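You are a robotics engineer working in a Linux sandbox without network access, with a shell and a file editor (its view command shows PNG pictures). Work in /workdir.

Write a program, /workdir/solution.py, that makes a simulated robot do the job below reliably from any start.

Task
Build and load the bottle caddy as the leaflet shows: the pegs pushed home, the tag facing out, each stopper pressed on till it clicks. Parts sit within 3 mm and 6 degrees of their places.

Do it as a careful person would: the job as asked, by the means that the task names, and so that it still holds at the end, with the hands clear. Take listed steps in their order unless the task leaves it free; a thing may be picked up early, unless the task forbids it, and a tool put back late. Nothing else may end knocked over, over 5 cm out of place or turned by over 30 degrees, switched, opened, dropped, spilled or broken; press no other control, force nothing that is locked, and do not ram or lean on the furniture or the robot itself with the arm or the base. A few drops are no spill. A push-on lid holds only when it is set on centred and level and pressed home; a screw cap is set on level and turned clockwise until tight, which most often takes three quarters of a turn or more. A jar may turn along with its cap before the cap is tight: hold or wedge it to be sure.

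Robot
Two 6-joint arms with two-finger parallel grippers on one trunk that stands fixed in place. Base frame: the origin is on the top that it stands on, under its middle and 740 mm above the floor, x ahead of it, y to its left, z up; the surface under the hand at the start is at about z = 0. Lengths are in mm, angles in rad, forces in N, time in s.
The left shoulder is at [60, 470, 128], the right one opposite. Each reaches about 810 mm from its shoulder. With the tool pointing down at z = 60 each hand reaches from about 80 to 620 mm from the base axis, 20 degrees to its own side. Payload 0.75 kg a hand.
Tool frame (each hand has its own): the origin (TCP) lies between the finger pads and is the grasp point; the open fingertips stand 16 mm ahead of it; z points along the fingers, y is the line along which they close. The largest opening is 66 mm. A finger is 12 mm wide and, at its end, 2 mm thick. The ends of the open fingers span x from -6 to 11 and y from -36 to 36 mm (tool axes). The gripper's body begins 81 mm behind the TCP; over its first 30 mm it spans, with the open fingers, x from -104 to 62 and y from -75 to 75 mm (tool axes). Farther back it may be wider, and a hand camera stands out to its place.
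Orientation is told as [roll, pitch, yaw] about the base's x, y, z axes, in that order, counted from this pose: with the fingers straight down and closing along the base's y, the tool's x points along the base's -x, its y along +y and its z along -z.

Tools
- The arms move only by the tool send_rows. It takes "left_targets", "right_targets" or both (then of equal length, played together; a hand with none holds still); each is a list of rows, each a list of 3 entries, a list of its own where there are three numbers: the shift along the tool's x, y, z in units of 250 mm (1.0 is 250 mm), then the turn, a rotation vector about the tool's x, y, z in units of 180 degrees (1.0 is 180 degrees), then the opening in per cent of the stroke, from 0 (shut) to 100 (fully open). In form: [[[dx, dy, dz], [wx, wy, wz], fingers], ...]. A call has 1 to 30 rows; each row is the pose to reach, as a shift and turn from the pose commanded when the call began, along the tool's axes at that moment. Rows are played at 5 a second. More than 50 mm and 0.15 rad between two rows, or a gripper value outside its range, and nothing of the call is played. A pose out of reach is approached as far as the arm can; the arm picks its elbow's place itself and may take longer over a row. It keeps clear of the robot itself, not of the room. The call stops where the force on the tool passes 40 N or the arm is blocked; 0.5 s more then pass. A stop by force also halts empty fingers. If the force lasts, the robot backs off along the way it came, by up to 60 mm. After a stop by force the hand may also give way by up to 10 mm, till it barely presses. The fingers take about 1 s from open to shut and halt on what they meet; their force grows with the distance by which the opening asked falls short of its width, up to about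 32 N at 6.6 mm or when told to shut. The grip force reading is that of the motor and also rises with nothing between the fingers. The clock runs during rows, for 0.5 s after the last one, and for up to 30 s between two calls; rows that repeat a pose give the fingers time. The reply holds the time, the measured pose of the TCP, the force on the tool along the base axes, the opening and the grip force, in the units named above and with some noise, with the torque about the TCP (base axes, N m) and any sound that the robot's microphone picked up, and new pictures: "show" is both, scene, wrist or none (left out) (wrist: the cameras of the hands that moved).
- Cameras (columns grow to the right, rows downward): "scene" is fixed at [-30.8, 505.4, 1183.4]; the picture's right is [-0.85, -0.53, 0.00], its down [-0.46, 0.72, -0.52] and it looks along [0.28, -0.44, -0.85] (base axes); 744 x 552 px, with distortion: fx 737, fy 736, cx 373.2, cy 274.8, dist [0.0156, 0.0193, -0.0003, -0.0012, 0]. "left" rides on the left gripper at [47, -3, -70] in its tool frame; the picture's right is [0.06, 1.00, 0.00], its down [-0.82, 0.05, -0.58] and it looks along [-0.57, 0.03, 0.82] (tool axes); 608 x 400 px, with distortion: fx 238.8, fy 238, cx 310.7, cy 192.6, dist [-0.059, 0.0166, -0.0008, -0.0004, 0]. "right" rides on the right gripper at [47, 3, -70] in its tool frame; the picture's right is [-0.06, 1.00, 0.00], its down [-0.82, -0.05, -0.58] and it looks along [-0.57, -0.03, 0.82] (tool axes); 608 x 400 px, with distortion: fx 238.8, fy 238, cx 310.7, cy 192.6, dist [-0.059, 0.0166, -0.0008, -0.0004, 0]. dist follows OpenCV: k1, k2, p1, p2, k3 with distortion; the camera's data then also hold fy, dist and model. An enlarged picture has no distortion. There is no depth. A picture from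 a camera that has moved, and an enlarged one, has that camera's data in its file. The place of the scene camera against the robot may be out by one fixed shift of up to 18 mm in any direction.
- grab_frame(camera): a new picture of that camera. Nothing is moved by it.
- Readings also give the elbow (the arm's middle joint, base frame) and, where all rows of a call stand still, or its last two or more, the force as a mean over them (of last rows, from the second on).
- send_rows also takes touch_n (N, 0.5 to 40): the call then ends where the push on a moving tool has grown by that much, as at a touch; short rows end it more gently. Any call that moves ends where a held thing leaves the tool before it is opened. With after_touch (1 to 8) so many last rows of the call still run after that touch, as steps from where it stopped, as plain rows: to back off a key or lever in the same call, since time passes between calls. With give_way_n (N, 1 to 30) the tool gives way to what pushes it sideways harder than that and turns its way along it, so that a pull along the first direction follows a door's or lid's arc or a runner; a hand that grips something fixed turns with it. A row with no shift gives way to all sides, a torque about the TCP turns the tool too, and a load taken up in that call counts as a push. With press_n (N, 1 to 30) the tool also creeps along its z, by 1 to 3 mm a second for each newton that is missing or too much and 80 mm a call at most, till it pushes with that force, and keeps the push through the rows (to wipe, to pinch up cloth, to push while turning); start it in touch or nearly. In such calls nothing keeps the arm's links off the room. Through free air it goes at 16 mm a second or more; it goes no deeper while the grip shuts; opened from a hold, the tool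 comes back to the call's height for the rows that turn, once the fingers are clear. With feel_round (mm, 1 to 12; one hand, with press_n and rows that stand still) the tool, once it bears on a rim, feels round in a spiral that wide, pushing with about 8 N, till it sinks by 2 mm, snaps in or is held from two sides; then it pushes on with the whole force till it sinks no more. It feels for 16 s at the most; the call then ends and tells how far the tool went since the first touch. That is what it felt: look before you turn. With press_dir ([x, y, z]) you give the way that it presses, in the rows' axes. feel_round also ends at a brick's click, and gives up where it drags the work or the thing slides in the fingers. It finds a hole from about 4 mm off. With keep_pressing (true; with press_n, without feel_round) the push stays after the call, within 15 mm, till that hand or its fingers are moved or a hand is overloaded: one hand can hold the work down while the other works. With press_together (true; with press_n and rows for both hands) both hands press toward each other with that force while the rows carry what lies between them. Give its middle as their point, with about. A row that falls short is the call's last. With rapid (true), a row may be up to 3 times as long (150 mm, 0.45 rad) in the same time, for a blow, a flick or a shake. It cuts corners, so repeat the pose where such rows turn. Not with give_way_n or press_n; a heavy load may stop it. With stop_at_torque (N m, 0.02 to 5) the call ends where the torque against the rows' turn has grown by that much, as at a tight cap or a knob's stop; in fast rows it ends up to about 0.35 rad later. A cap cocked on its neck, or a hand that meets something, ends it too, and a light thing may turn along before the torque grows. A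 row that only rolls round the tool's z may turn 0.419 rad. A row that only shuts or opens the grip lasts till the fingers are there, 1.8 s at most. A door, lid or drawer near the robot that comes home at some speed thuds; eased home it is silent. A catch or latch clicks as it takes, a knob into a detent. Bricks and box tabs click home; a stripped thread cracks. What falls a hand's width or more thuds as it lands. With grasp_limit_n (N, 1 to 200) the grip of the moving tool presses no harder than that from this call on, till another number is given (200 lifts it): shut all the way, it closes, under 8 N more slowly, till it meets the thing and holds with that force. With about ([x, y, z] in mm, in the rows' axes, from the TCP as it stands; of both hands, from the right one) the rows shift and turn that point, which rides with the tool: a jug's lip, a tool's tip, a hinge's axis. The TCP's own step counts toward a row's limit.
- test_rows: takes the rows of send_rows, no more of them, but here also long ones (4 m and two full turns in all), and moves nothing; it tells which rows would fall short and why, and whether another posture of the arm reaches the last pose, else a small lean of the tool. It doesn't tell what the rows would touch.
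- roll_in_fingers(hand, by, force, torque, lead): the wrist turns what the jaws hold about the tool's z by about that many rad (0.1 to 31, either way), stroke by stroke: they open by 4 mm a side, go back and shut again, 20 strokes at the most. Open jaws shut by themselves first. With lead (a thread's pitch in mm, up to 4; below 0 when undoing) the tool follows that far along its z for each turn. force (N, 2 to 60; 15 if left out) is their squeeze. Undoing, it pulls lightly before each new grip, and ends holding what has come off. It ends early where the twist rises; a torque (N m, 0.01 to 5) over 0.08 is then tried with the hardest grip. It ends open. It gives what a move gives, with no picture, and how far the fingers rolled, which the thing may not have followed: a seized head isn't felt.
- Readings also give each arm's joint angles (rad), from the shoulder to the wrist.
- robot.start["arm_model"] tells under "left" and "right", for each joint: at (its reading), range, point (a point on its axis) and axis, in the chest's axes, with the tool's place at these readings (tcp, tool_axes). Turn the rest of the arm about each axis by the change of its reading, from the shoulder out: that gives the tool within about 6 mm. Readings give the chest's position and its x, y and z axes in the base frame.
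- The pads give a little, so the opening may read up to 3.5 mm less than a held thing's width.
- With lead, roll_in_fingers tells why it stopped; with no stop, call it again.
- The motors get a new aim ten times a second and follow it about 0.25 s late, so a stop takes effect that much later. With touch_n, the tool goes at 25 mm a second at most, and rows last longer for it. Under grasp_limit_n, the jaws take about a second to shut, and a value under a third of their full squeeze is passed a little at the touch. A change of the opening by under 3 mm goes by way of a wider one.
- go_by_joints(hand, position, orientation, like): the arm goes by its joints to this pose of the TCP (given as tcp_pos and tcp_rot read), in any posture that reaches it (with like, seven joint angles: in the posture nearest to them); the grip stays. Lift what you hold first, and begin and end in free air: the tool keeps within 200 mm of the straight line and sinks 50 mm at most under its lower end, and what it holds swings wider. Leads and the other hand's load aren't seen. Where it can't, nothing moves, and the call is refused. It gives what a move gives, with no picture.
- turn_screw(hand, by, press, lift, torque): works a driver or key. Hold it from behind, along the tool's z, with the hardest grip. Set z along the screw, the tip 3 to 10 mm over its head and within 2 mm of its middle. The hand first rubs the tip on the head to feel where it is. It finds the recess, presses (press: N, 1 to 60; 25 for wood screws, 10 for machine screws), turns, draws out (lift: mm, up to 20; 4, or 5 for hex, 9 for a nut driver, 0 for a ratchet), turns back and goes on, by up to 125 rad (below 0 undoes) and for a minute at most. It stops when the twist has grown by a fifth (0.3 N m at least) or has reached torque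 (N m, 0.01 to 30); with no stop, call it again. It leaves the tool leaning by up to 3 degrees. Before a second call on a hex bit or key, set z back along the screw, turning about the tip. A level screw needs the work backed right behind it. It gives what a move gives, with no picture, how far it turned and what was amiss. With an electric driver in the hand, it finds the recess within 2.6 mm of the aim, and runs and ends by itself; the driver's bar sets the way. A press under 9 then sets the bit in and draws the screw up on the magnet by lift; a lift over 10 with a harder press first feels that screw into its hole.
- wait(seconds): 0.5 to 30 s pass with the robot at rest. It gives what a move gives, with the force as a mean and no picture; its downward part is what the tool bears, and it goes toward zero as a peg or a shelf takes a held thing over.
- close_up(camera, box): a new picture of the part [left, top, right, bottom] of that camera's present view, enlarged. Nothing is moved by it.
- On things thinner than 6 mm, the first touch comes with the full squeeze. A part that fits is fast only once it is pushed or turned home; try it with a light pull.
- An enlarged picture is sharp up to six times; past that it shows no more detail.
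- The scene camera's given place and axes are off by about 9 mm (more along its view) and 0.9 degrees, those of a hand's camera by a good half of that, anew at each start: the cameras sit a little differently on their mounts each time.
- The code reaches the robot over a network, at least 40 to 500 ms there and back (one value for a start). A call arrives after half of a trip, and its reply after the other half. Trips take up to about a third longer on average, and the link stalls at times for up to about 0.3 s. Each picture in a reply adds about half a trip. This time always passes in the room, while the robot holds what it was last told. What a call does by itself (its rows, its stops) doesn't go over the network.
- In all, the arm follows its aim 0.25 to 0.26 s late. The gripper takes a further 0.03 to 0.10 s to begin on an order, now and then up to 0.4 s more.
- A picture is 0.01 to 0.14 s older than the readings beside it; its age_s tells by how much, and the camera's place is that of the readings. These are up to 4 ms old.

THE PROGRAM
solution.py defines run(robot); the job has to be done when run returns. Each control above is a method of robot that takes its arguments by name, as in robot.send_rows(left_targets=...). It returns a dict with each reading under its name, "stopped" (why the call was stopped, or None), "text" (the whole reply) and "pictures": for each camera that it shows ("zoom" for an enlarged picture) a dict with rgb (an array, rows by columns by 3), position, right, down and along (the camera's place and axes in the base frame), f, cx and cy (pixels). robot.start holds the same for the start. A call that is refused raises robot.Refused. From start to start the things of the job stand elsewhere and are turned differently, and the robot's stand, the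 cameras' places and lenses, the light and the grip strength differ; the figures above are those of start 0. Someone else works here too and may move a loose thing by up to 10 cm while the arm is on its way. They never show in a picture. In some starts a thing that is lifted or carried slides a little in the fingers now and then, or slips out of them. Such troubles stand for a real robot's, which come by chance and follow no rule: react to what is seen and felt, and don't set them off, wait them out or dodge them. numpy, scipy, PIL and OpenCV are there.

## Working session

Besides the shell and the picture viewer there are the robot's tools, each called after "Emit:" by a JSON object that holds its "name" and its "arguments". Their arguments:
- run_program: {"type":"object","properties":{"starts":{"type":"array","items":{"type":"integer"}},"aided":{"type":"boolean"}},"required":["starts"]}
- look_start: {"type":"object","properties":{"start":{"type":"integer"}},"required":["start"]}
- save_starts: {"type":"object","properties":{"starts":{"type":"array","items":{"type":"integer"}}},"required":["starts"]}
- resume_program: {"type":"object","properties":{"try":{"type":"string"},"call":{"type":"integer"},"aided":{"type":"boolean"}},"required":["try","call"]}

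Start 0 reads:
time_s: 0.0
left_tcp_pos: [343.0, 79.8, 235.2]
left_tcp_rot: [0.014, 0.011, -0.006]
left_wrist_force: [-0.6, 0.7, -0.9]
left_moment: [-0.05, -0.06, -0.01]
left_gripper_width: 65.9
left_grasp_force: 0.0
left_joint angles: [0.944, 0.492, 0.0, 0.841, 0.0, 1.827, 0.937]
left_elbow: [174.1, 313.1, 364.0]
right_tcp_pos: [313.8, -161.3, 236.2]
right_tcp_rot: [-0.014, 0.01, 0.005]
right_wrist_force: [0.4, -0.4, 1.0]
right_moment: [0.01, 0.02, -0.02]
right_gripper_width: 65.9
right_grasp_force: 0.1
right_joint angles: [0.883, 0.148, 0.0, 1.354, 0.0, 1.655, 0.878]
right_elbow: [125.8, -390.0, 415.9]
chest position: [0.1, -0.1, 128.0]
chest axes: [[1.0, 0.0004, 0.0], [-0.0004, 1.0, 0.0], [0.0, 0.0, 1.0]]
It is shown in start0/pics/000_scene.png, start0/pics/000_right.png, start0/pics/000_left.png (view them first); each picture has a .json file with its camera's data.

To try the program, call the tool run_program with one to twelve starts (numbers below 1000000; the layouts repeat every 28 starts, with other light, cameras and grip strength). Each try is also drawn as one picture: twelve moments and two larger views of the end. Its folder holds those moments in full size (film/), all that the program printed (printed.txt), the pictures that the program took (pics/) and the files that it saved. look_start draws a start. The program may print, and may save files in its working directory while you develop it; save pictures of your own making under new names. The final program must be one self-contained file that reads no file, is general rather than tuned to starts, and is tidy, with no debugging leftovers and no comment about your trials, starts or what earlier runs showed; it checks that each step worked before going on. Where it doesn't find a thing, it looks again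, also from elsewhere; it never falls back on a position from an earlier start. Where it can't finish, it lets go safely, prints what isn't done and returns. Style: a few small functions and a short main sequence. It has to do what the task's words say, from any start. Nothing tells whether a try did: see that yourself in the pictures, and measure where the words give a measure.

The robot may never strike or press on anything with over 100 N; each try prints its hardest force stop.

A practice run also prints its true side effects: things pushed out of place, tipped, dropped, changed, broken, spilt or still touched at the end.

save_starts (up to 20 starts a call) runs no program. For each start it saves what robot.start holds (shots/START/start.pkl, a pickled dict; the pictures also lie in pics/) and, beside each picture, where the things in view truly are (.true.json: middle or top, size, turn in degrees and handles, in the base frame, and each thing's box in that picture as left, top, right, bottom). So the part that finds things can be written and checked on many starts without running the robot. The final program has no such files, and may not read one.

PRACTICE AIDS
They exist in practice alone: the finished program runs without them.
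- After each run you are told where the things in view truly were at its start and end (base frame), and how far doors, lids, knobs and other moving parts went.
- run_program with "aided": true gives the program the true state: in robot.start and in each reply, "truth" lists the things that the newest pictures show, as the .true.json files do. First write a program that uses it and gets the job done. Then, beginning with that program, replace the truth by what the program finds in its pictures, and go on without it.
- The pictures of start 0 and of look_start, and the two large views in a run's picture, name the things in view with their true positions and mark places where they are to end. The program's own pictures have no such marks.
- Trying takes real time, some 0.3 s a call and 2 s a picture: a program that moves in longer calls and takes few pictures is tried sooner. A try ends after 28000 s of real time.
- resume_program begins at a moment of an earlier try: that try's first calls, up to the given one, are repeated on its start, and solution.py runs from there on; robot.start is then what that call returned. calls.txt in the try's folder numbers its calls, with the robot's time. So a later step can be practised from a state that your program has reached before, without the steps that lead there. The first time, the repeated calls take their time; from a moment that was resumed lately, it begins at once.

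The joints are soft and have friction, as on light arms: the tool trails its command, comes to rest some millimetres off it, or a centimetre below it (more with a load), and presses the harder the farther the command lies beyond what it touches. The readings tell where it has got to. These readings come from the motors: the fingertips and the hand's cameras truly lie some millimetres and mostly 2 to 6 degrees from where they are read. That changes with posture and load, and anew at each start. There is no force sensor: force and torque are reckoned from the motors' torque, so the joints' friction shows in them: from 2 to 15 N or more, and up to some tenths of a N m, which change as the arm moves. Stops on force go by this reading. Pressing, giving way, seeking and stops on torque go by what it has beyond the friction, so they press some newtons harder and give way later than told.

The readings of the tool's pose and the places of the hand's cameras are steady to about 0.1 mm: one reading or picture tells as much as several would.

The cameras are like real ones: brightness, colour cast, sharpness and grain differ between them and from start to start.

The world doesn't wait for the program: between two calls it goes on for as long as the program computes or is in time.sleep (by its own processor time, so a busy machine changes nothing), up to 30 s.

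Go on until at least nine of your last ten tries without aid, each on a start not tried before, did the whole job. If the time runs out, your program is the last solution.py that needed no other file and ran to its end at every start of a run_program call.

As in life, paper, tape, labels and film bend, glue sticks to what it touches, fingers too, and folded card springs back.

```bash
cd /workdir; ls -laR . | head -50; cat start0/pics/*.json; nproc; free -g; python3 -c "import sys, cv2, scipy, numpy; print(sys.version, cv2.__version__, scipy.__version__, numpy.__version__)"
```

```text
.:
total 16
drwxr-xr-x  4 agent agent 4096 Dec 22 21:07 .
drwxr-xr-x 22 root  root  4096 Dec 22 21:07 ..
drwxr-xr-x  2 agent agent 4096 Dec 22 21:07 pics
drwxr-xr-x  3 agent agent 4096 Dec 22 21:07 start0

./pics:
total 8
drwxr-xr-x 2 agent agent 4096 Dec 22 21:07 .
drwxr-xr-x 4 agent agent 4096 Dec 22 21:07 ..

./start0:
total 12
drwxr-xr-x 3 agent agent 4096 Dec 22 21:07 .
drwxr-xr-x 4 agent agent 4096 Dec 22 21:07 ..
drwxr-xr-x 2 agent agent 4096 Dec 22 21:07 pics

./start0/pics:
total 1164
drwxr-xr-x 2 agent agent   4096 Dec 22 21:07 .
drwxr-xr-x 3 agent agent   4096 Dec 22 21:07 ..
-rw-r--r-- 1 agent agent    272 Jan  1  1970 000_left.json
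-rw-r--r-- 1 agent agent 337723 Jan  1  1970 000_left.png
-rw-r--r-- 1 agent agent    276 Jan  1  1970 000_right.json
-rw-r--r-- 1 agent agent 300394 Jan  1  1970 000_right.png
-rw-r--r-- 1 agent agent    276 Jan  1  1970 000_scene.json
-rw-r--r-- 1 agent agent 527571 Jan  1  1970 000_scene.png
{"position": [297.2, 76.2, 305.2], "right": [-0.0536, 0.9984, 0.0149], "down": [0.8225, 0.0356, 0.5677], "along": [0.5663, 0.0427, -0.823], "f": 238.8, "cx": 310.7, "cy": 192.6, "fy": 238.0, "dist": [-0.059, 0.0166, -0.0008, -0.0004, 0], "model": "radial", "age_s": 0.094}{"position": [266.9, -158.2, 306.7], "right": [0.0538, 0.9985, -0.0135], "down": [0.8222, -0.0367, 0.568], "along": [0.5667, -0.0417, -0.8229], "f": 238.8, "cx": 310.7, "cy": 192.6, "fy": 238.0, "dist": [-0.059, 0.0166, -0.0008, -0.0004, 0], "model": "radial", "age_s": 0.103}{"position": [-30.8, 505.4, 1183.4], "right": [-0.8453, -0.5343, 0.0], "down": [-0.4555, 0.7207, -0.5226], "along": [0.2792, -0.4417, -0.8526], "f": 737.0, "cx": 373.2, "cy": 274.8, "fy": 736.0, "dist": [0.0156, 0.0193, -0.0003, -0.0012, 0], "model": "radial", "age_s": 0.121}2
               total        used        free      shared  buff/cache   available
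Mem:               3           0           3           0           0           3
Swap:              0           0           0
3.13.15 (main, Aug  5 2026, 12:25:43) [GCC 15.3.0] 4.12.0 1.16.1 2.3.5
```

View /workdir/start0/pics/000_scene.png

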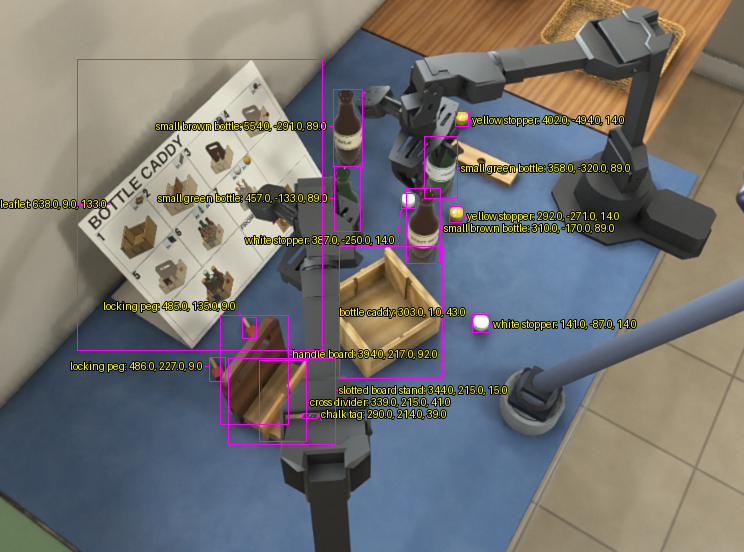

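View /workdir/start0/pics/000_right.png

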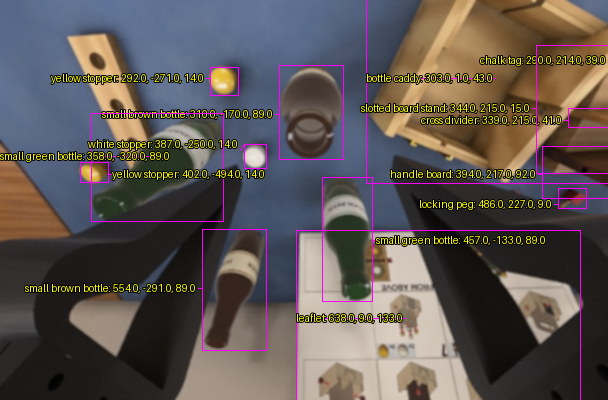

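View /workdir/start0/pics/000_left.png

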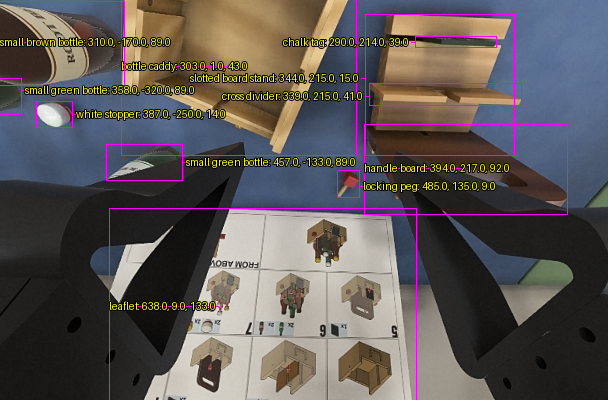

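Emit:
{"name": "save_starts", "arguments": {"starts": [0,1,2,3,4,5,6,7,8,9,10,11,12,13,14,15,16,17,18,19]}}

```text
shots/0: start.pkl, pics/000_scene.true.json, pics/000_right.true.json, pics/000_left.true.json
shots/1: start.pkl, pics/000_scene.true.json, pics/000_right.true.json, pics/000_left.true.json
shots/2: start.pkl, pics/000_scene.true.json, pics/000_right.true.json, pics/000_left.true.json
shots/3: start.pkl, pics/000_scene.true.json, pics/000_right.true.json, pics/000_left.true.json
shots/4: start.pkl, pics/000_scene.true.json, pics/000_right.true.json, pics/000_left.true.json
shots/5: start.pkl, pics/000_scene.true.json, pics/000_right.true.json, pics/000_left.true.json
shots/6: start.pkl, pics/000_scene.true.json, pics/000_right.true.json, pics/000_left.true.json
shots/7: start.pkl, pics/000_scene.true.json, pics/000_right.true.json, pics/000_left.true.json
shots/8: start.pkl, pics/000_scene.true.json, pics/000_right.true.json, pics/000_left.true.json
shots/9: start.pkl, pics/000_scene.true.json, pics/000_right.true.json, pics/000_left.true.json
shots/10: start.pkl, pics/000_scene.true.json, pics/000_right.true.json, pics/000_left.true.json
shots/11: start.pkl, pics/000_scene.true.json, pics/000_right.true.json, pics/000_left.true.json
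shots/12: start.pkl, pics/000_scene.true.json, pics/000_right.true.json, pics/000_left.true.json
shots/13: start.pkl, pics/000_scene.true.json, pics/000_right.true.json, pics/000_left.true.json
shots/14: start.pkl, pics/000_scene.true.json, pics/000_right.true.json, pics/000_left.true.json
shots/15: start.pkl, pics/000_scene.true.json, pics/000_right.true.json, pics/000_left.true.json
shots/16: start.pkl, pics/000_scene.true.json, pics/000_right.true.json, pics/000_left.true.json
shots/17: start.pkl, pics/000_scene.true.json, pics/000_right.true.json, pics/000_left.true.json
shots/18: start.pkl, pics/000_scene.true.json, pics/000_right.true.json, pics/000_left.true.json
shots/19: start.pkl, pics/000_scene.true.json, pics/000_right.true.json, pics/000_left.true.json
```

Emit:
{"name": "save_starts", "arguments": {"starts": [20,21,22,23,24,25,26,27]}}

```text
shots/20: start.pkl, pics/000_scene.true.json, pics/000_right.true.json, pics/000_left.true.json
shots/21: start.pkl, pics/000_scene.true.json, pics/000_right.true.json, pics/000_left.true.json
shots/22: start.pkl, pics/000_scene.true.json, pics/000_right.true.json, pics/000_left.true.json
shots/23: start.pkl, pics/000_scene.true.json, pics/000_right.true.json, pics/000_left.true.json
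shots/24: start.pkl, pics/000_scene.true.json, pics/000_right.true.json, pics/000_left.true.json
shots/25: start.pkl, pics/000_scene.true.json, pics/000_right.true.json, pics/000_left.true.json
shots/26: start.pkl, pics/000_scene.true.json, pics/000_right.true.json, pics/000_left.true.json
shots/27: start.pkl, pics/000_scene.true.json, pics/000_right.true.json, pics/000_left.true.json
```

```bash
cd /workdir; ls -R shots/0; cat shots/0/pics/000_scene.true.json; echo; python3 -c "
import pickle
s=pickle.load(open('shots/0/start.pkl','rb'))
for k,v in s.items():
    if k=='pictures':
        for c,p in v.items(): print(c,{a:(b if a!='rgb' else b.shape) for a,b in p.items()})
    else: print(k,':',v)
"; pip list 2>/dev/null
```

```text
shots/0:
pics
start.pkl

shots/0/pics:
000_left.json
000_left.png
000_left.true.json
000_right.json
000_right.png
000_right.true.json
000_scene.json
000_scene.png
000_scene.true.json
{"time_s": 0.0, "things": [{"name": "bottle caddy", "centre": [303.0, 1.0, 43.0], "size": [156.0, 162.0, 86.0], "yaw": 67.0, "tilt": 0, "foot_top_z": [0.0, 86.0], "box": [339, 246, 442, 378]}, {"name": "cross divider", "centre": [339.0, 215.0, 41.0], "size": [6.0, 141.0, 66.0], "yaw": 2.0, "tilt": 0, "foot_top_z": [8.0, 74.0], "box": [259, 360, 306, 441]}, {"name": "handle board", "centre": [394.0, 217.0, 92.0], "size": [137.0, 12.0, 168.0], "yaw": -88.0, "tilt": 0, "foot_top_z": [8.0, 176.0], "box": [220, 315, 288, 424]}, {"name": "chalk tag", "centre": [290.0, 214.0, 39.0], "size": [50.0, 4.0, 62.0], "yaw": -88.0, "tilt": 1, "foot_top_z": [8.0, 70.0], "box": [302, 413, 317, 418]}, {"name": "locking peg", "centre": [485.0, 135.0, 9.0], "size": [43.0, 18.0, 18.0], "yaw": -25.0, "tilt": 0, "foot_top_z": [0.0, 18.0], "box": [242, 317, 256, 338]}, {"name": "locking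 peg", "centre": [486.0, 227.0, 9.0], "size": [43.0, 18.0, 18.0], "yaw": -27.0, "tilt": 0, "foot_top_z": [0.0, 18.0], "box": [209, 357, 225, 381]}, {"name": "small brown bottle", "centre": [310.0, -170.0, 89.0], "size": [55.0, 55.0, 178.0], "yaw": 133.0, "tilt": 0, "foot_top_z": [0.0, 178.0], "box": [406, 188, 440, 263]}, {"name": "small brown bottle", "centre": [554.0, -291.0, 89.0], "size": [55.0, 55.0, 178.0], "yaw": 74.0, "tilt": 0, "foot_top_z": [0.0, 178.0], "box": [333, 89, 362, 166]}, {"name": "small green bottle", "centre": [358.0, -320.0, 89.0], "size": [55.0, 55.0, 178.0], "yaw": 9.0, "tilt": 0, "foot_top_z": [0.0, 178.0], "box": [424, 136, 457, 198]}, {"name": "small green bottle", "centre": [457.0, -133.0, 89.0], "size": [55.0, 55.0, 178.0], "yaw": 166.0, "tilt": 0, "foot_top_z": [0.0, 178.0], "box": [334, 166, 360, 231]}, {"name": "yellow stopper", "centre": [402.0, -494.0, 14.0], "size": [28.0, 28.0, 28.0], "yaw": 35.0, "tilt": 0, "foot_top_z": [0.0, 28.0], "box": [455, 111, 468, 126]}, {"name": "yellow stopper", "centre": [292.0, -271.0, 14.0], "size": [28.0, 28.0, 28.0], "yaw": 45.0, "tilt": 0, "foot_top_z": [0.0, 28.0], "box": [449, 206, 463, 222]}, {"name": "white stopper", "centre": [387.0, -250.0, 14.0], "size": [28.0, 28.0, 28.0], "yaw": -138.0, "tilt": 0, "foot_top_z": [0.0, 28.0], "box": [401, 193, 415, 208]}, {"name": "white stopper", "centre": [141.0, -87.0, 14.0], "size": [28.0, 28.0, 28.0], "yaw": 58.0, "tilt": 0, "foot_top_z": [0.0, 28.0], "box": [472, 314, 489, 332]}, {"name": "slotted board stand", "centre": [344.0, 215.0, 15.0], "size": [120.0, 150.0, 30.0], "yaw": -88.0, "tilt": 0, "foot_top_z": [0.0, 30.0], "box": [228, 358, 335, 444]}, {"name": "leaflet", "centre": [638.0, 9.0, 133.0], "size": [420.0, 193.0, 265.0], "yaw": -91.0, "tilt":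 0, "foot_top_z": [0.0, 265.0], "box": [77, 59, 322, 350]}]}
stopped : None
text : time_s: 0.0
left_tcp_pos: [343.0, 79.8, 235.2]
left_tcp_rot: [0.014, 0.011, -0.006]
left_wrist_force: [-0.6, 0.7, -0.9]
left_moment: [-0.05, -0.06, -0.01]
left_gripper_width: 65.9
left_grasp_force: 0.0
left_joint angles: [0.944, 0.492, 0.0, 0.841, 0.0, 1.827, 0.937]
left_elbow: [174.1, 313.1, 364.0]
right_tcp_pos: [313.8, -161.3, 236.2]
right_tcp_rot: [-0.014, 0.01, 0.005]
right_wrist_force: [0.4, -0.4, 1.0]
right_moment: [0.01, 0.02, -0.02]
right_gripper_width: 65.9
right_grasp_force: 0.1
right_joint angles: [0.883, 0.148, 0.0, 1.354, 0.0, 1.655, 0.878]
right_elbow: [125.8, -390.0, 415.9]
chest position: [0.1, -0.1, 128.0]
chest axes: [[1.0, 0.0004, 0.0], [-0.0004, 1.0, 0.0], [0.0, 0.0, 1.0]]
time_s : 0.0
left_tcp_pos : [343.0, 79.8, 235.2]
left_tcp_rot : [0.014, 0.011, -0.006]
left_wrist_force : [-0.6, 0.7, -0.9]
left_moment : [-0.05, -0.06, -0.01]
left_gripper_width : 65.9
left_grasp_force : 0.0
left_joint angles : [0.944, 0.492, 0.0, 0.841, 0.0, 1.827, 0.937]
left_elbow : [174.1, 313.1, 364.0]
right_tcp_pos : [313.8, -161.3, 236.2]
right_tcp_rot : [-0.014, 0.01, 0.005]
right_wrist_force : [0.4, -0.4, 1.0]
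right_moment : [0.01, 0.02, -0.02]
right_gripper_width : 65.9
right_grasp_force : 0.1
right_joint angles : [0.883, 0.148, 0.0, 1.354, 0.0, 1.655, 0.878]
right_elbow : [125.8, -390.0, 415.9]
chest position : [0.1, -0.1, 128.0]
chest axes : [[1.0, 0.0004, 0.0], [-0.0004, 1.0, 0.0], [0.0, 0.0, 1.0]]
scene {'position': array([ -30.8,  505.4, 1183.4]), 'right': array([-0.8453, -0.5343,  0.    ]), 'down': array([-0.4555,  0.7207, -0.5226]), 'along': array([ 0.2792, -0.4417, -0.8526]), 'f': 737.0, 'cx': 373.2, 'cy': 274.8, 'fy': 736.0, 'dist': array([ 0.0156,  0.0193, -0.0003, -0.0012,  0.    ]), 'model': 'radial', 'age_s': 0.121, 'rgb': (552, 744, 3)}
right {'position': array([ 266.9, -158.2,  306.7]), 'right': array([ 0.0538,  0.9985, -0.0135]), 'down': array([ 0.8222, -0.0367,  0.568 ]), 'along': array([ 0.5667, -0.0417, -0.8229]), 'f': 238.8, 'cx': 310.7, 'cy': 192.6, 'fy': 238.0, 'dist': array([-0.059 ,  0.0166, -0.0008, -0.0004,  0.    ]), 'model': 'radial', 'age_s': 0.103, 'rgb': (400, 608, 3)}
left {'position': array([297.2,  76.2, 305.2]), 'right': array([-0.0536,  0.9984,  0.0149]), 'down': array([0.8225, 0.0356, 0.5677]), 'along': array([ 0.5663,  0.0427, -0.823 ]), 'f': 238.8, 'cx': 310.7, 'cy': 192.6, 'fy': 238.0, 'dist': array([-0.059 ,  0.0166, -0.0008, -0.0004,  0.    ]), 'model': 'radial', 'age_s': 0.094, 'rgb': (400, 608, 3)}
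arm_model : {'left': {'at': [0.94352, 0.49218, 0.0, 0.84073, 0.00052, 1.82649, 0.93654], 'range': [[-3.05433, 3.05433], [-1.81514, 1.22173], [0.0, 0.0], [0.03491, 3.10669], [-3.05433, 3.05433], [-1.8326, 2.19911], [-3.05433, 3.05433]], 'point': [[60.0, 470.0, -48.0], [60.0, 470.0, 0.0], [60.0, 470.0, 0.0], [174.0, 312.7, 236.3], [288.1, 155.4, 283.4], [345.2, 76.7, 307.0], [344.0, 78.2, 202.3]], 'axis': [[0.0, 0.0, -1.0], [0.8096, 0.587, 0.0], [0.0, 0.0, 0.0], [0.8096, 0.587, 0.0], [-0.5705, 0.7868, -0.2356], [0.8097, 0.5869, -0.0006], [0.0109, -0.0141, 0.9998]], 'slides': [False, False, False, False, False, False, False], 'tcp': [343.1, 79.5, 107.3], 'tool_axes': [[-0.9999, 0.0062, 0.0102], [0.0064, 0.9999, 0.014], [-0.0101, 0.0141, -0.9998]]}, 'right': {'at': [0.88349, 0.14905, 0.0, 1.3549, -0.00017, 1.65475, 0.87703], 'range': [[-3.05433, 3.05433], [-1.81514, 1.22173], [0.0, 0.0], [0.03491, 3.10669], [-3.05433, 3.05433], [-1.8326, 2.19911], [-3.05433, 3.05433]], 'point': [[60.0, -470.0, -48.0], [60.0, -470.0, 0.0], [60.0, -470.0, 0.0], [125.6, -390.1, 287.9], [252.2, -235.8, 301.2], [315.6, -158.7, 307.9], [314.4, -160.1, 203.2]], 'axis': [[0.0, 0.0, 1.0], [-0.7729, 0.6345, 0.0], [0.0, 0.0, 0.0], [-0.7729, 0.6345, 0.0], [0.6331, 0.7712, 0.0668], [-0.7729, 0.6345, -0.0002], [-0.0107, -0.0134, -0.9999]], 'slides': [False, False, False, False, False, False, False], 'tcp': [313.5, -161.4, 108.2], 'tool_axes': [[-0.9999, -0.0055, 0.01], [-0.0056, 0.9999, -0.0133], [-0.0099, -0.0134, -0.9999]]}}
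```

View /workdir/shots/0/pics/000_scene.png

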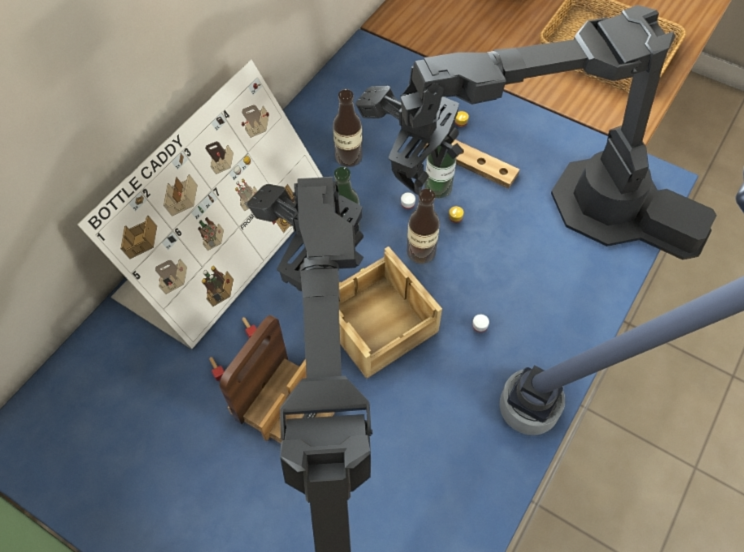

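```bash
cd /workdir; mkdir -p v; cat > mont.py <<'E'
import sys, cv2, numpy as np
def mont(files,cols,out,scale=1.0,label=True):
    ims=[]
    for f in files:
        im=cv2.imread(f) if isinstance(f,str) else f
        if scale!=1: im=cv2.resize(im,None,fx=scale,fy=scale,interpolation=cv2.INTER_AREA if scale<1 else cv2.INTER_CUBIC)
        im=im.copy()
        if label and isinstance(f,str): cv2.putText(im,f[-32:],(3,14),0,0.45,(0,255,255),1)
        ims.append(im)
    h=max(i.shape[0] for i in ims); w=max(i.shape[1] for i in ims)
    rows=(len(ims)+cols-1)//cols
    M=np.zeros((rows*h,cols*w,3),np.uint8)
    for k,i in enumerate(ims): M[k//cols*h:k//cols*h+i.shape[0],k%cols*w:k%cols*w+i.shape[1]]=i
    cv2.imwrite(out,M)
if __name__=='__main__':
    mont(sys.argv[4:],int(sys.argv[2]),sys.argv[1],float(sys.argv[3]))
E
python3 mont.py v/a.png 3 0.85 shots/{1,2,3,4,5,6}/pics/000_scene.png
python3 mont.py v/b.png 3 0.85 shots/{7,8,9,10,11,12}/pics/000_scene.png
python3 - <<'E'
import json,pickle
for s in range(28):
    T={}
    for c in ['scene','left','right']:
        for t in json.load(open(f'shots/{s}/pics/000_{c}.true.json'))['things']:
            T[(t['name'],tuple(t['centre']))]=t
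    st=pickle.load(open(f'shots/{s}/start.pkl','rb'))
    print(s,'cam',st['pictures']['scene']['position'],st['pictures']['scene']['f'],st['left_tcp_pos'],st['right_tcp_pos'],st['chest position'])
    print('   ',' | '.join(f"{t['name'].replace('small ','').replace('slotted board ','')} {int(t['centre'][0])},{int(t['centre'][1])}"+(f" y{int(t['yaw'])}" if 'stopper' not in t['name'] and 'small' not in t['name'] else '') for t in T.values()))
E
```

```text
0 cam [ -30.8  505.4 1183.4] 737.0 [343.0, 79.8, 235.2] [313.8, -161.3, 236.2] [0.1, -0.1, 128.0]
    bottle caddy 303,1 y67 | cross divider 339,215 y2 | handle board 394,217 y-88 | chalk tag 290,214 y-88 | locking peg 485,135 y-25 | locking peg 486,227 y-27 | brown bottle 310,-170 | brown bottle 554,-291 | green bottle 358,-320 | green bottle 457,-133 | yellow stopper 402,-494 | yellow stopper 292,-271 | white stopper 387,-250 | white stopper 141,-87 | stand 344,215 y-88 | leaflet 638,9 y-91
1 cam [ -45.4  -74.1 1069.4] 667.5 [279.6, 70.9, 283.5] [288.2, -205.2, 305.0] [0.1, -0.1, 128.0]
    bottle caddy 229,10 y178 | cross divider 233,312 y-8 | handle board 287,304 y-98 | chalk tag 184,319 y-98 | locking peg 144,169 y143 | locking peg 274,150 y19 | brown bottle 441,-197 | brown bottle 114,-124 | green bottle 400,-448 | green bottle 344,-204 | yellow stopper 300,-118 | yellow stopper 165,-283 | white stopper 218,-167 | white stopper 79,-352 | leaflet 474,151 y-80 | stopper block 238,-365
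2 cam [-111.9  383.   891.9] 520.6 [335.8, 106.8, 267.3] [285.4, -208.5, 293.9] [-0.0, 0.1, 127.9]
    bottle caddy 187,56 y-97 | cross divider 261,267 y-6 | handle board 315,262 y-96 | chalk tag 212,273 y-96 | locking peg 37,228 y47 | locking peg 64,320 y-3 | brown bottle 315,-100 | brown bottle 67,-119 | green bottle 268,-242 | green bottle 350,-454 | yellow stopper 525,-261 | yellow stopper 231,-431 | white stopper 196,-98 | white stopper 417,-263 | leaflet 484,5 y-89 | stand 266,267 y-96
3 cam [ -85.8  941.1 1058.2] 737.0 [282.7, 55.7, 265.7] [231.7, -173.3, 271.6] [0.1, -0.0, 128.0]
    bottle caddy 233,11 y-108 | cross divider 404,231 y6 | handle board 459,237 y-84 | chalk tag 355,225 y-84 | locking peg 438,457 y172 | locking peg 255,338 y-176 | brown bottle 74,-92 | brown bottle 220,-470 | green bottle 569,-347 | green bottle 417,-42 | yellow stopper 370,-121 | yellow stopper 88,-254 | white stopper 383,-461 | white stopper 226,-172 | stand 409,231 y-84 | stopper block 338,-365
4 cam [-258.   885.8 1491.2] 737.0 [344.1, 76.0, 234.8] [344.4, -236.0, 236.7] [-0.0, -0.1, 127.9]
    bottle caddy 274,64 y121 | cross divider 312,261 y1 | handle board 367,263 y-89 | chalk tag 262,260 y-89 | locking peg 441,237 y0 | locking peg 456,70 y149 | brown bottle 486,-149 | brown bottle 385,-132 | green bottle 252,-163 | green bottle 146,-274 | yellow stopper 331,-277 | yellow stopper 249,-293 | white stopper 481,-390 | white stopper 393,-276 | stopper block 338,-365 | stand 317,262 y-89
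5 cam [-148.9  836.8  995. ] 737.0 [288.3, 11.9, 234.8] [334.7, -250.1, 237.0] [-0.3, -0.0, 128.0]
    bottle caddy 202,15 y-97 | cross divider 250,333 y-2 | handle board 305,332 y-92 | chalk tag 201,335 y-92 | locking peg 282,183 y-47 | locking peg 369,178 y75 | brown bottle 210,-197 | brown bottle 437,-84 | green bottle 340,-127 | green bottle 501,-199 | yellow stopper 300,-251 | yellow stopper 72,-283 | white stopper 306,-433 | white stopper 404,-403 | stopper block 288,-315 | leaflet 592,90 y-90
6 cam [ -61.5  921.  1019.4] 737.0 [342.0, 84.0, 235.7] [354.1, -219.5, 236.8] [0.1, -0.0, 128.1]
    bottle caddy 384,53 y81 | cross divider 333,267 y3 | handle board 388,270 y-87 | chalk tag 284,264 y-87 | locking peg 311,461 y-170 | locking peg 498,242 y175 | brown bottle 151,-56 | brown bottle 316,-259 | green bottle 381,-129 | green bottle 476,-119 | yellow stopper 158,-226 | yellow stopper 401,-199 | white stopper 146,-343 | white stopper 307,-172 | stopper block 338,-365 | stand 338,267 y-87
7 cam [-395.6 -843.8  965.4] 737.0 [395.5, 470.3, 203.4] [334.3, -426.8, 342.8] [0.0, 0.0, 128.0]
    bottle caddy 272,-18 y-116 | cross divider 328,276 y2 | handle board 383,278 y-88 | chalk tag 279,274 y-88 | locking peg 187,466 y-148 | locking peg 423,100 y32 | brown bottle 209,-188 | brown bottle 388,-196 | green bottle 462,-287 | green bottle 302,-479 | yellow stopper 422,-47 | yellow stopper 361,-291 | white stopper 399,-422 | white stopper 84,-192 | stand 333,276 y-88 | stopper block 338,-365
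8 cam [  98.4  166.5 1049.4] 562.2 [335.2, 109.3, 270.6] [354.6, -218.5, 236.4] [0.1, 0.1, 127.8]
    bottle caddy 367,66 y-129 | cross divider 368,305 y-20 | handle board 419,286 y-110 | chalk tag 321,322 y-110 | locking peg 168,209 y93 | locking peg 537,286 y44 | brown bottle 276,-178 | brown bottle 221,-287 | green bottle 122,68 | green bottle 425,-144 | yellow stopper 534,-311 | yellow stopper 434,-240 | white stopper 383,-290 | white stopper 77,-170 | stopper block 363,-363 | stand 372,304 y-110
9 cam [ -86.9  840.3 1101. ] 737.0 [339.6, 93.1, 235.1] [270.9, -100.0, 279.9] [0.1, 0.0, 128.0]
    bottle caddy 379,48 y93 | cross divider 292,260 y29 | handle board 340,287 y-61 | chalk tag 249,236 y-61 | locking peg 297,399 y118 | locking peg 445,439 y7 | brown bottle 455,-136 | brown bottle 313,-484 | green bottle 158,-353 | green bottle 426,-263 | yellow stopper 235,-164 | yellow stopper 306,-207 | white stopper 245,-26 | white stopper 334,-82 | stand 297,262 y-61 | leaflet 628,64 y-87
10 cam [-439.2  683.4 1032.9] 737.0 [333.9, 111.9, 235.5] [314.6, -160.0, 271.9] [0.1, 0.1, 128.0]
    bottle caddy 245,78 y-168 | cross divider 201,273 y-8 | handle board 256,265 y-98 | chalk tag 152,280 y-98 | locking peg 407,405 y-82 | locking peg 400,136 y-146 | brown bottle 292,-67 | brown bottle 395,-5 | green bottle 397,-93 | green bottle 487,-280 | yellow stopper 181,-109 | yellow stopper 320,-189 | white stopper 174,-269 | white stopper 65,-321 | stand 206,272 y-98 | leaflet 586,6 y-88
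11 cam [ -98.  1323.2  490.8] 737.0 [317.3, 155.4, 270.8] [342.2, -84.4, 235.0] [-0.1, 0.2, 127.9]
    bottle caddy 255,97 y-93 | cross divider 284,283 y20 | handle board 336,302 y-70 | chalk tag 238,266 y-70 | locking peg 451,212 y-130 | locking peg 236,536 y-99 | brown bottle 530,-282 | brown bottle 66,-72 | green bottle 231,-135 | green bottle 417,103 | white stopper 545,-145 | white stopper 125,-302 | stand 289,285 y-70 | leaflet 597,160 y-89 | stopper block 288,-315
12 cam [-144.3  501.   864.9] 624.9 [396.5, 470.9, 289.3] [384.9, -434.4, 296.1] [0.1, 0.1, 128.0]
    bottle caddy 247,-33 y-118 | cross divider 363,263 y-2 | handle board 418,261 y-92 | chalk tag 314,265 y-92 | locking peg 190,268 y69 | locking peg 343,132 y102 | brown bottle 232,-265 | brown bottle 69,-278 | green bottle 318,-200 | green bottle 372,-289 | yellow stopper 484,-321 | yellow stopper 362,-426 | white stopper 260,-445 | white stopper 416,-74 | stopper block 288,-365 | stand 368,262 y-92
13 cam [  82.9  145.3 1086.6] 549.3 [341.5, 84.6, 234.5] [312.5, -163.5, 235.5] [-0.1, -0.0, 127.9]
    bottle caddy 318,27 y-97 | cross divider 374,309 y-28 | handle board 423,283 y-118 | chalk tag 331,333 y-118 | locking peg 205,287 y90 | locking peg 457,173 y43 | brown bottle 311,-115 | brown bottle 185,-137 | green bottle 81,-159 | green bottle 121,32 | yellow stopper 390,-148 | yellow stopper 415,-440 | white stopper 388,-455 | white stopper 466,-102 | leaflet 618,140 y-91 | stand 379,307 y-118
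14 cam [-336.3 1167.6 1080.9] 737.0 [286.4, 31.4, 266.6] [311.9, -278.4, 291.3] [-0.0, -0.1, 128.2]
    bottle caddy 410,-51 y145 | cross divider 249,175 y36 | handle board 294,207 y-54 | chalk tag 209,146 y-54 | locking peg 239,334 y160 | locking peg 408,307 y-126 | brown bottle 353,-217 | brown bottle 173,-244 | green bottle 342,-521 | green bottle 510,-327 | yellow stopper 273,-481 | yellow stopper 97,-288 | white stopper 293,-293 | white stopper 137,-58 | stand 253,178 y-54 | stopper block 338,-415
15 cam [-222.4  919.8 1530.1] 737.0 [287.9, 25.4, 263.4] [349.7, -344.1, 237.6] [0.1, -0.0, 127.9]
    bottle caddy 310,30 y-165 | cross divider 425,251 y-14 | handle board 478,238 y-104 | chalk tag 377,263 y-104 | locking peg 570,330 y-23 | locking peg 207,467 y-59 | brown bottle 461,-234 | brown bottle 159,-186 | green bottle 484,-77 | green bottle 598,-298 | yellow stopper 428,-143 | yellow stopper 301,-147 | white stopper 272,-490 | white stopper 510,-463 | stopper block 338,-365 | stand 429,250 y-104
16 cam [-407.1 -716.9 1196.1] 737.0 [339.8, 95.4, 256.2] [396.1, -470.8, 252.3] [-0.2, -0.1, 128.1]
    bottle caddy 292,87 y-100 | cross divider 317,308 y-10 | handle board 371,298 y-100 | chalk tag 268,317 y-100 | locking peg 362,469 y-96 | locking peg 127,305 y96 | brown bottle 242,-135 | brown bottle 332,-138 | green bottle 266,-468 | green bottle 10,-338 | yellow stopper 483,-217 | yellow stopper 253,-204 | white stopper 124,-231 | white stopper 215,-277 | leaflet 569,83 y-86 | stopper block 288,-365
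17 cam [-508.3  857.9  871.6] 737.0 [396.2, 470.6, 269.9] [320.4, -317.4, 276.3] [-0.2, -0.1, 128.1]
    bottle caddy 158,-20 y77 | cross divider 295,221 y16 | handle board 348,236 y-74 | chalk tag 248,208 y-74 | locking peg 172,290 y100 | locking peg 268,356 y88 | brown bottle 292,-233 | brown bottle 260,-504 | green bottle 321,76 | green bottle 424,-490 | yellow stopper 331,-132 | yellow stopper 44,-330 | white stopper 435,-332 | white stopper 397,-224 | stopper block 288,-415 | dial thermometer 288,725 y-90
18 cam [-68.9 611.2 782.1] 551.6 [348.7, 51.2, 235.0] [291.1, -200.8, 285.6] [0.0, -0.0, 128.1]
    bottle caddy 154,46 y90 | cross divider 330,241 y-38 | handle board 373,207 y-128 | chalk tag 291,271 y-128 | locking peg 294,381 y-130 | locking peg 34,145 y-6 | brown bottle 299,-3 | brown bottle 329,-91 | green bottle 100,-178 | green bottle 399,-280 | yellow stopper 177,-255 | yellow stopper 272,-488 | white stopper 5,-307 | white stopper 267,-313 | leaflet 544,6 y-90 | stand 333,238 y-128
19 cam [-418.1  678.1 1104. ] 737.0 [349.3, 47.1, 235.0] [297.5, -189.5, 263.6] [0.0, 0.0, 128.1]
    bottle caddy 245,-20 y6 | cross divider 214,176 y-3 | handle board 269,173 y-93 | chalk tag 165,179 y-93 | locking peg 328,372 y-52 | locking peg 450,248 y115 | brown bottle 97,-161 | brown bottle 451,-143 | green bottle 522,-393 | green bottle 335,-200 | yellow stopper 384,-430 | yellow stopper 172,-231 | white stopper 395,-32 | white stopper 238,-232 | stand 219,176 y-93 | stopper block 338,-365
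20 cam [-153.5  605.4  728.2] 654.6 [349.3, 47.6, 234.7] [315.7, -274.3, 317.8] [-0.0, 0.2, 128.0]
    bottle caddy 336,9 y-108 | cross divider 340,285 y-19 | handle board 392,267 y-109 | chalk tag 293,302 y-109 | locking peg 506,327 y-56 | locking peg 178,302 y-33 | brown bottle 320,-152 | brown bottle 164,-84 | green bottle 487,-255 | green bottle 164,-330 | yellow stopper 379,-244 | yellow stopper 462,-159 | white stopper 185,-223 | white stopper 480,60 | stand 345,284 y-109 | leaflet 638,26 y-90
21 cam [102.3 924.8 334.9] 698.4 [344.3, 78.0, 235.2] [317.7, -153.2, 236.6] [0.2, 0.0, 128.1]
    bottle caddy 199,54 y37 | cross divider 323,293 y9 | handle board 377,301 y-81 | chalk tag 274,285 y-81 | locking peg 107,273 y-161 | locking peg 261,463 y-41 | brown bottle 359,-136 | brown bottle 536,-184 | green bottle 432,-426 | green bottle 383,-9 | yellow stopper 300,-206 | white stopper 347,-432 | white stopper 271,-145 | stopper block 264,-272 | leaflet 592,90 y-90 | stand 328,294 y-81
22 cam [ -262.8 -1046.9  1461. ] 737.0 [282.4, 57.0, 284.2] [331.0, -255.7, 278.6] [-0.1, -0.0, 128.0]
    bottle caddy 231,30 y-78 | cross divider 246,236 y-3 | handle board 301,233 y-93 | chalk tag 197,238 y-93 | locking peg 456,248 y15 | locking peg 198,422 y-153 | brown bottle 370,-179 | brown bottle 167,-170 | green bottle 387,127 | green bottle 486,-459 | yellow stopper 447,-124 | yellow stopper 364,-299 | white stopper 505,-269 | white stopper 251,-159 | stopper block 338,-365 | stand 251,235 y-93
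23 cam [-114.   846.9 1222.6] 737.0 [384.3, 633.3, 225.5] [329.7, -256.8, 266.9] [-0.0, -0.0, 128.0]
    bottle caddy 221,-48 y-138 | cross divider 439,264 y12 | handle board 493,275 y-78 | chalk tag 391,253 y-78 | locking peg 430,47 y-174 | locking peg 352,470 y159 | brown bottle 420,-179 | brown bottle 124,-309 | green bottle 427,-35 | green bottle 468,-279 | yellow stopper 243,-272 | yellow stopper 298,-436 | white stopper 355,-304 | white stopper 583,-270 | dial thermometer 338,775 y-90 | thermometer block 338,775 y-90
24 cam [-502.8  777.7 1537. ] 737.0 [348.2, 56.5, 234.8] [392.5, -301.3, 236.5] [-0.0, -0.1, 127.9]
    bottle caddy 189,80 y-150 | cross divider 334,301 y0 | handle board 389,300 y-90 | chalk tag 285,301 y-90 | locking peg 485,340 y2 | locking peg 388,60 y13 | brown bottle 366,-57 | brown bottle 277,-472 | green bottle 464,56 | green bottle 60,-260 | yellow stopper 251,-160 | yellow stopper 276,-95 | white stopper 474,-397 | white stopper 189,-162 | stopper block 338,-365 | leaflet 624,22 y-89
25 cam [-266.   746.7 1081.6] 737.0 [282.6, 57.8, 268.1] [312.4, -164.5, 236.5] [0.0, 0.0, 127.9]
    bottle caddy 365,48 y115 | cross divider 425,280 y28 | handle board 473,306 y-62 | chalk tag 381,257 y-62 | locking peg 223,161 y67 | locking peg 223,226 y-153 | brown bottle 161,74 | brown bottle 383,-274 | green bottle 323,-154 | green bottle 501,-453 | yellow stopper 257,-218 | yellow stopper 202,-429 | white stopper 194,-251 | white stopper 408,-161 | stopper block 338,-365 | stand 429,283 y-62
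26 cam [ -500.4 -1119.1  1243.1] 737.0 [332.2, 118.7, 261.4] [396.7, -469.8, 256.4] [-0.0, 0.0, 128.0]
    bottle caddy 295,59 y-75 | cross divider 394,258 y5 | handle board 449,263 y-85 | chalk tag 345,254 y-85 | locking peg 247,430 y-16 | locking peg 132,252 y-39 | brown bottle 125,-45 | brown bottle 454,-117 | green bottle 195,-459 | green bottle 447,-271 | yellow stopper 489,-345 | yellow stopper 159,-198 | white stopper 107,-153 | white stopper 371,-231 | stopper block 338,-365 | stand 399,259 y-85
27 cam [-106.1  541.2 1180.6] 737.0 [308.4, 172.3, 280.1] [335.8, -107.3, 235.4] [0.0, 0.0, 128.0]
    bottle caddy 324,76 y-174 | cross divider 345,258 y2 | handle board 400,261 y-88 | chalk tag 296,256 y-88 | locking peg 467,168 y167 | locking peg 168,254 y-128 | brown bottle 146,-148 | brown bottle 248,-462 | green bottle 165,-254 | green bottle 445,-140 | yellow stopper 344,-87 | yellow stopper 541,-283 | white stopper 426,-54 | white stopper 410,-224 | stand 350,259 y-88 | stopper block 338,-365
```

View /workdir/v/a.png

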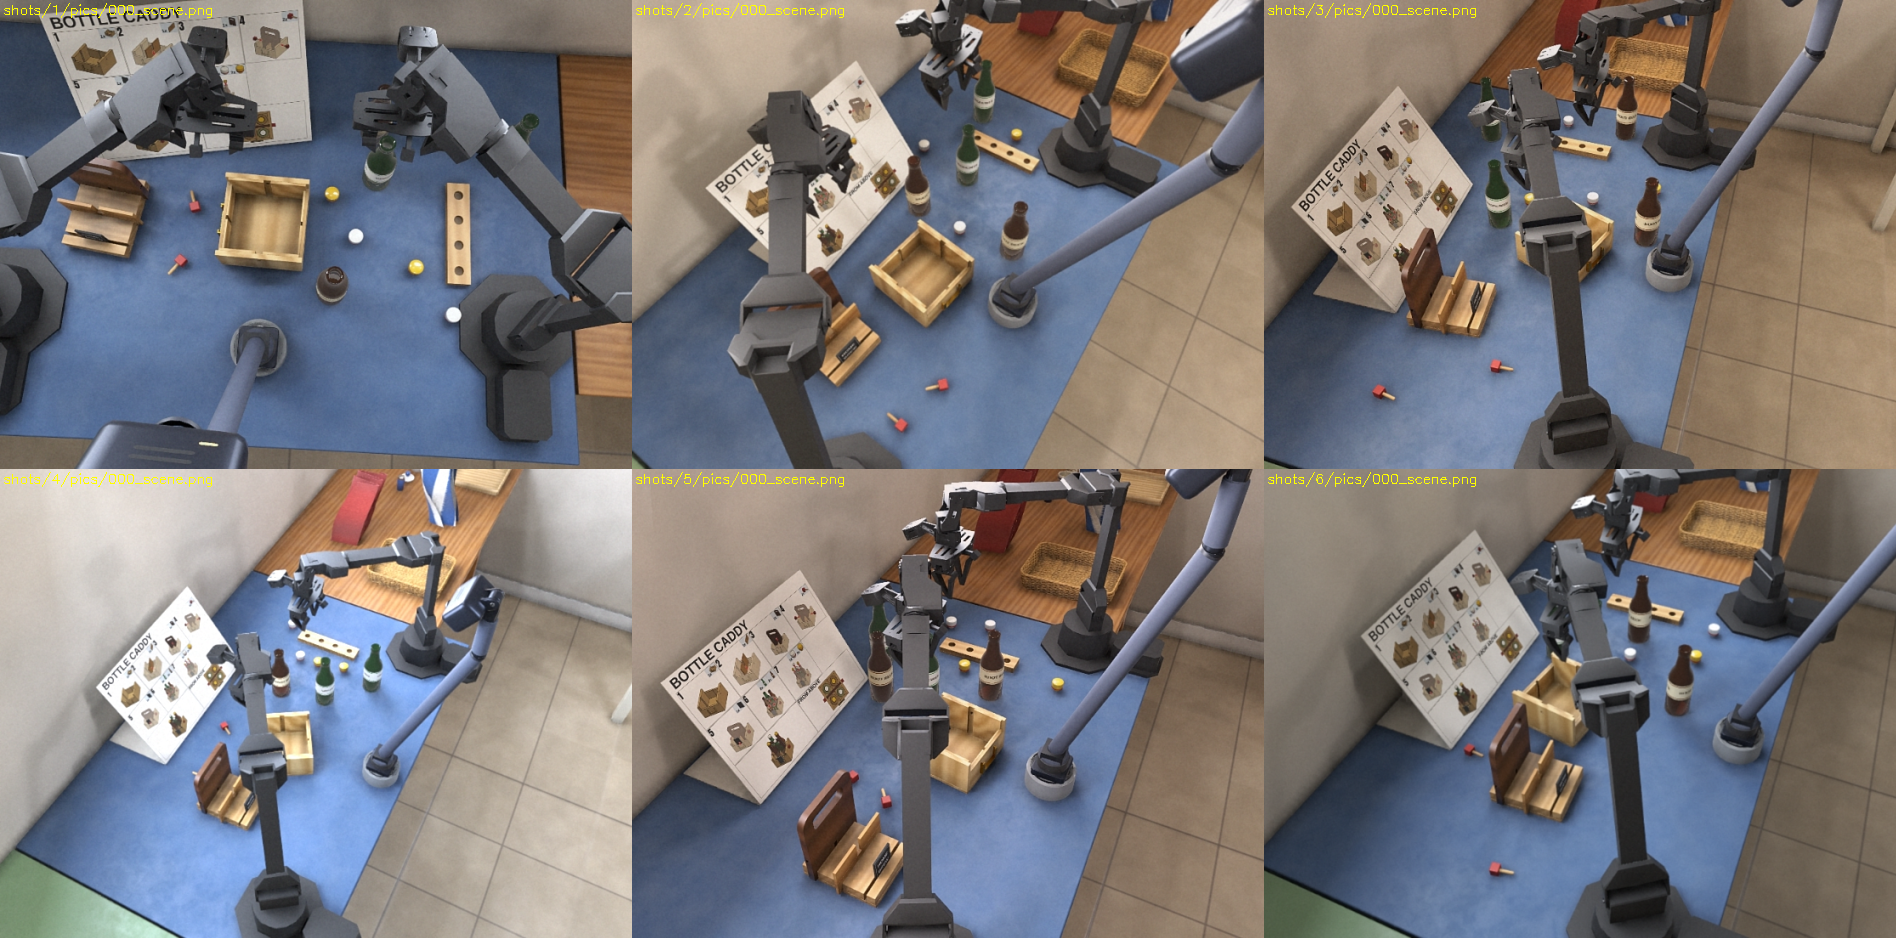

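View /workdir/v/b.png

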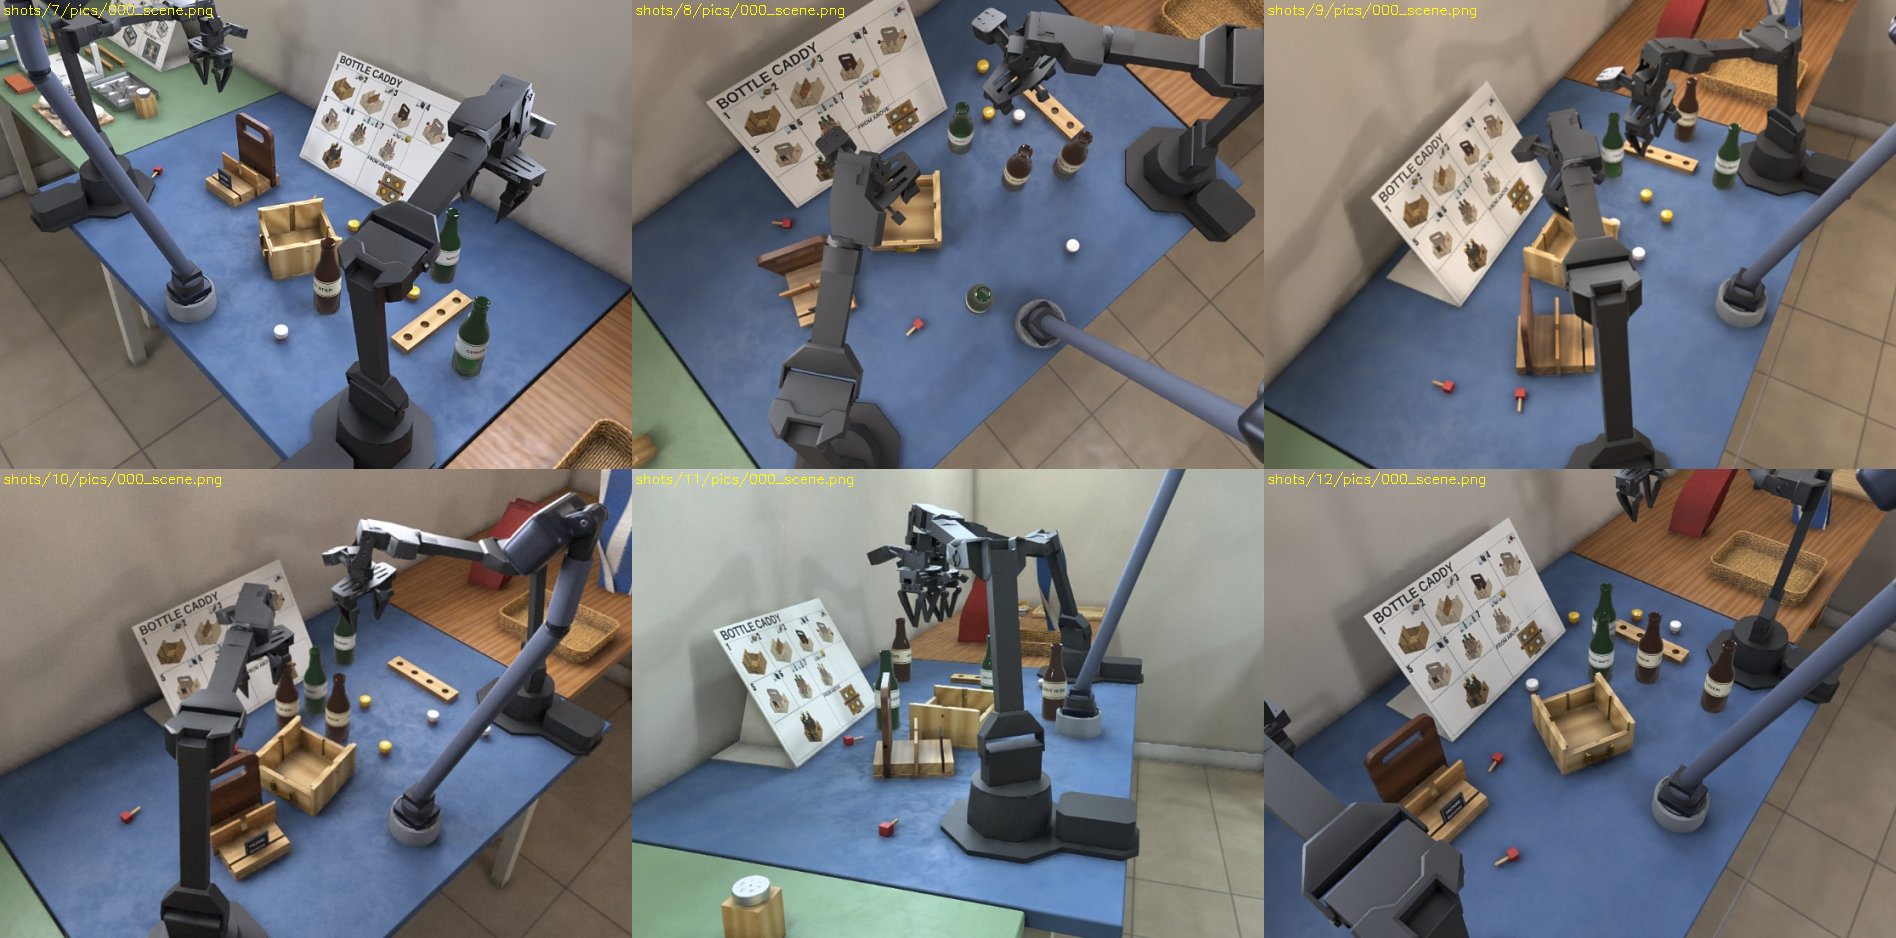

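```bash
cd /workdir; python3 mont.py v/c.png 4 0.62 shots/{13,14,15,16,17,18,19,20,21,22,23,24,25,26,27}/pics/000_scene.png
```

```text
(no output)
```

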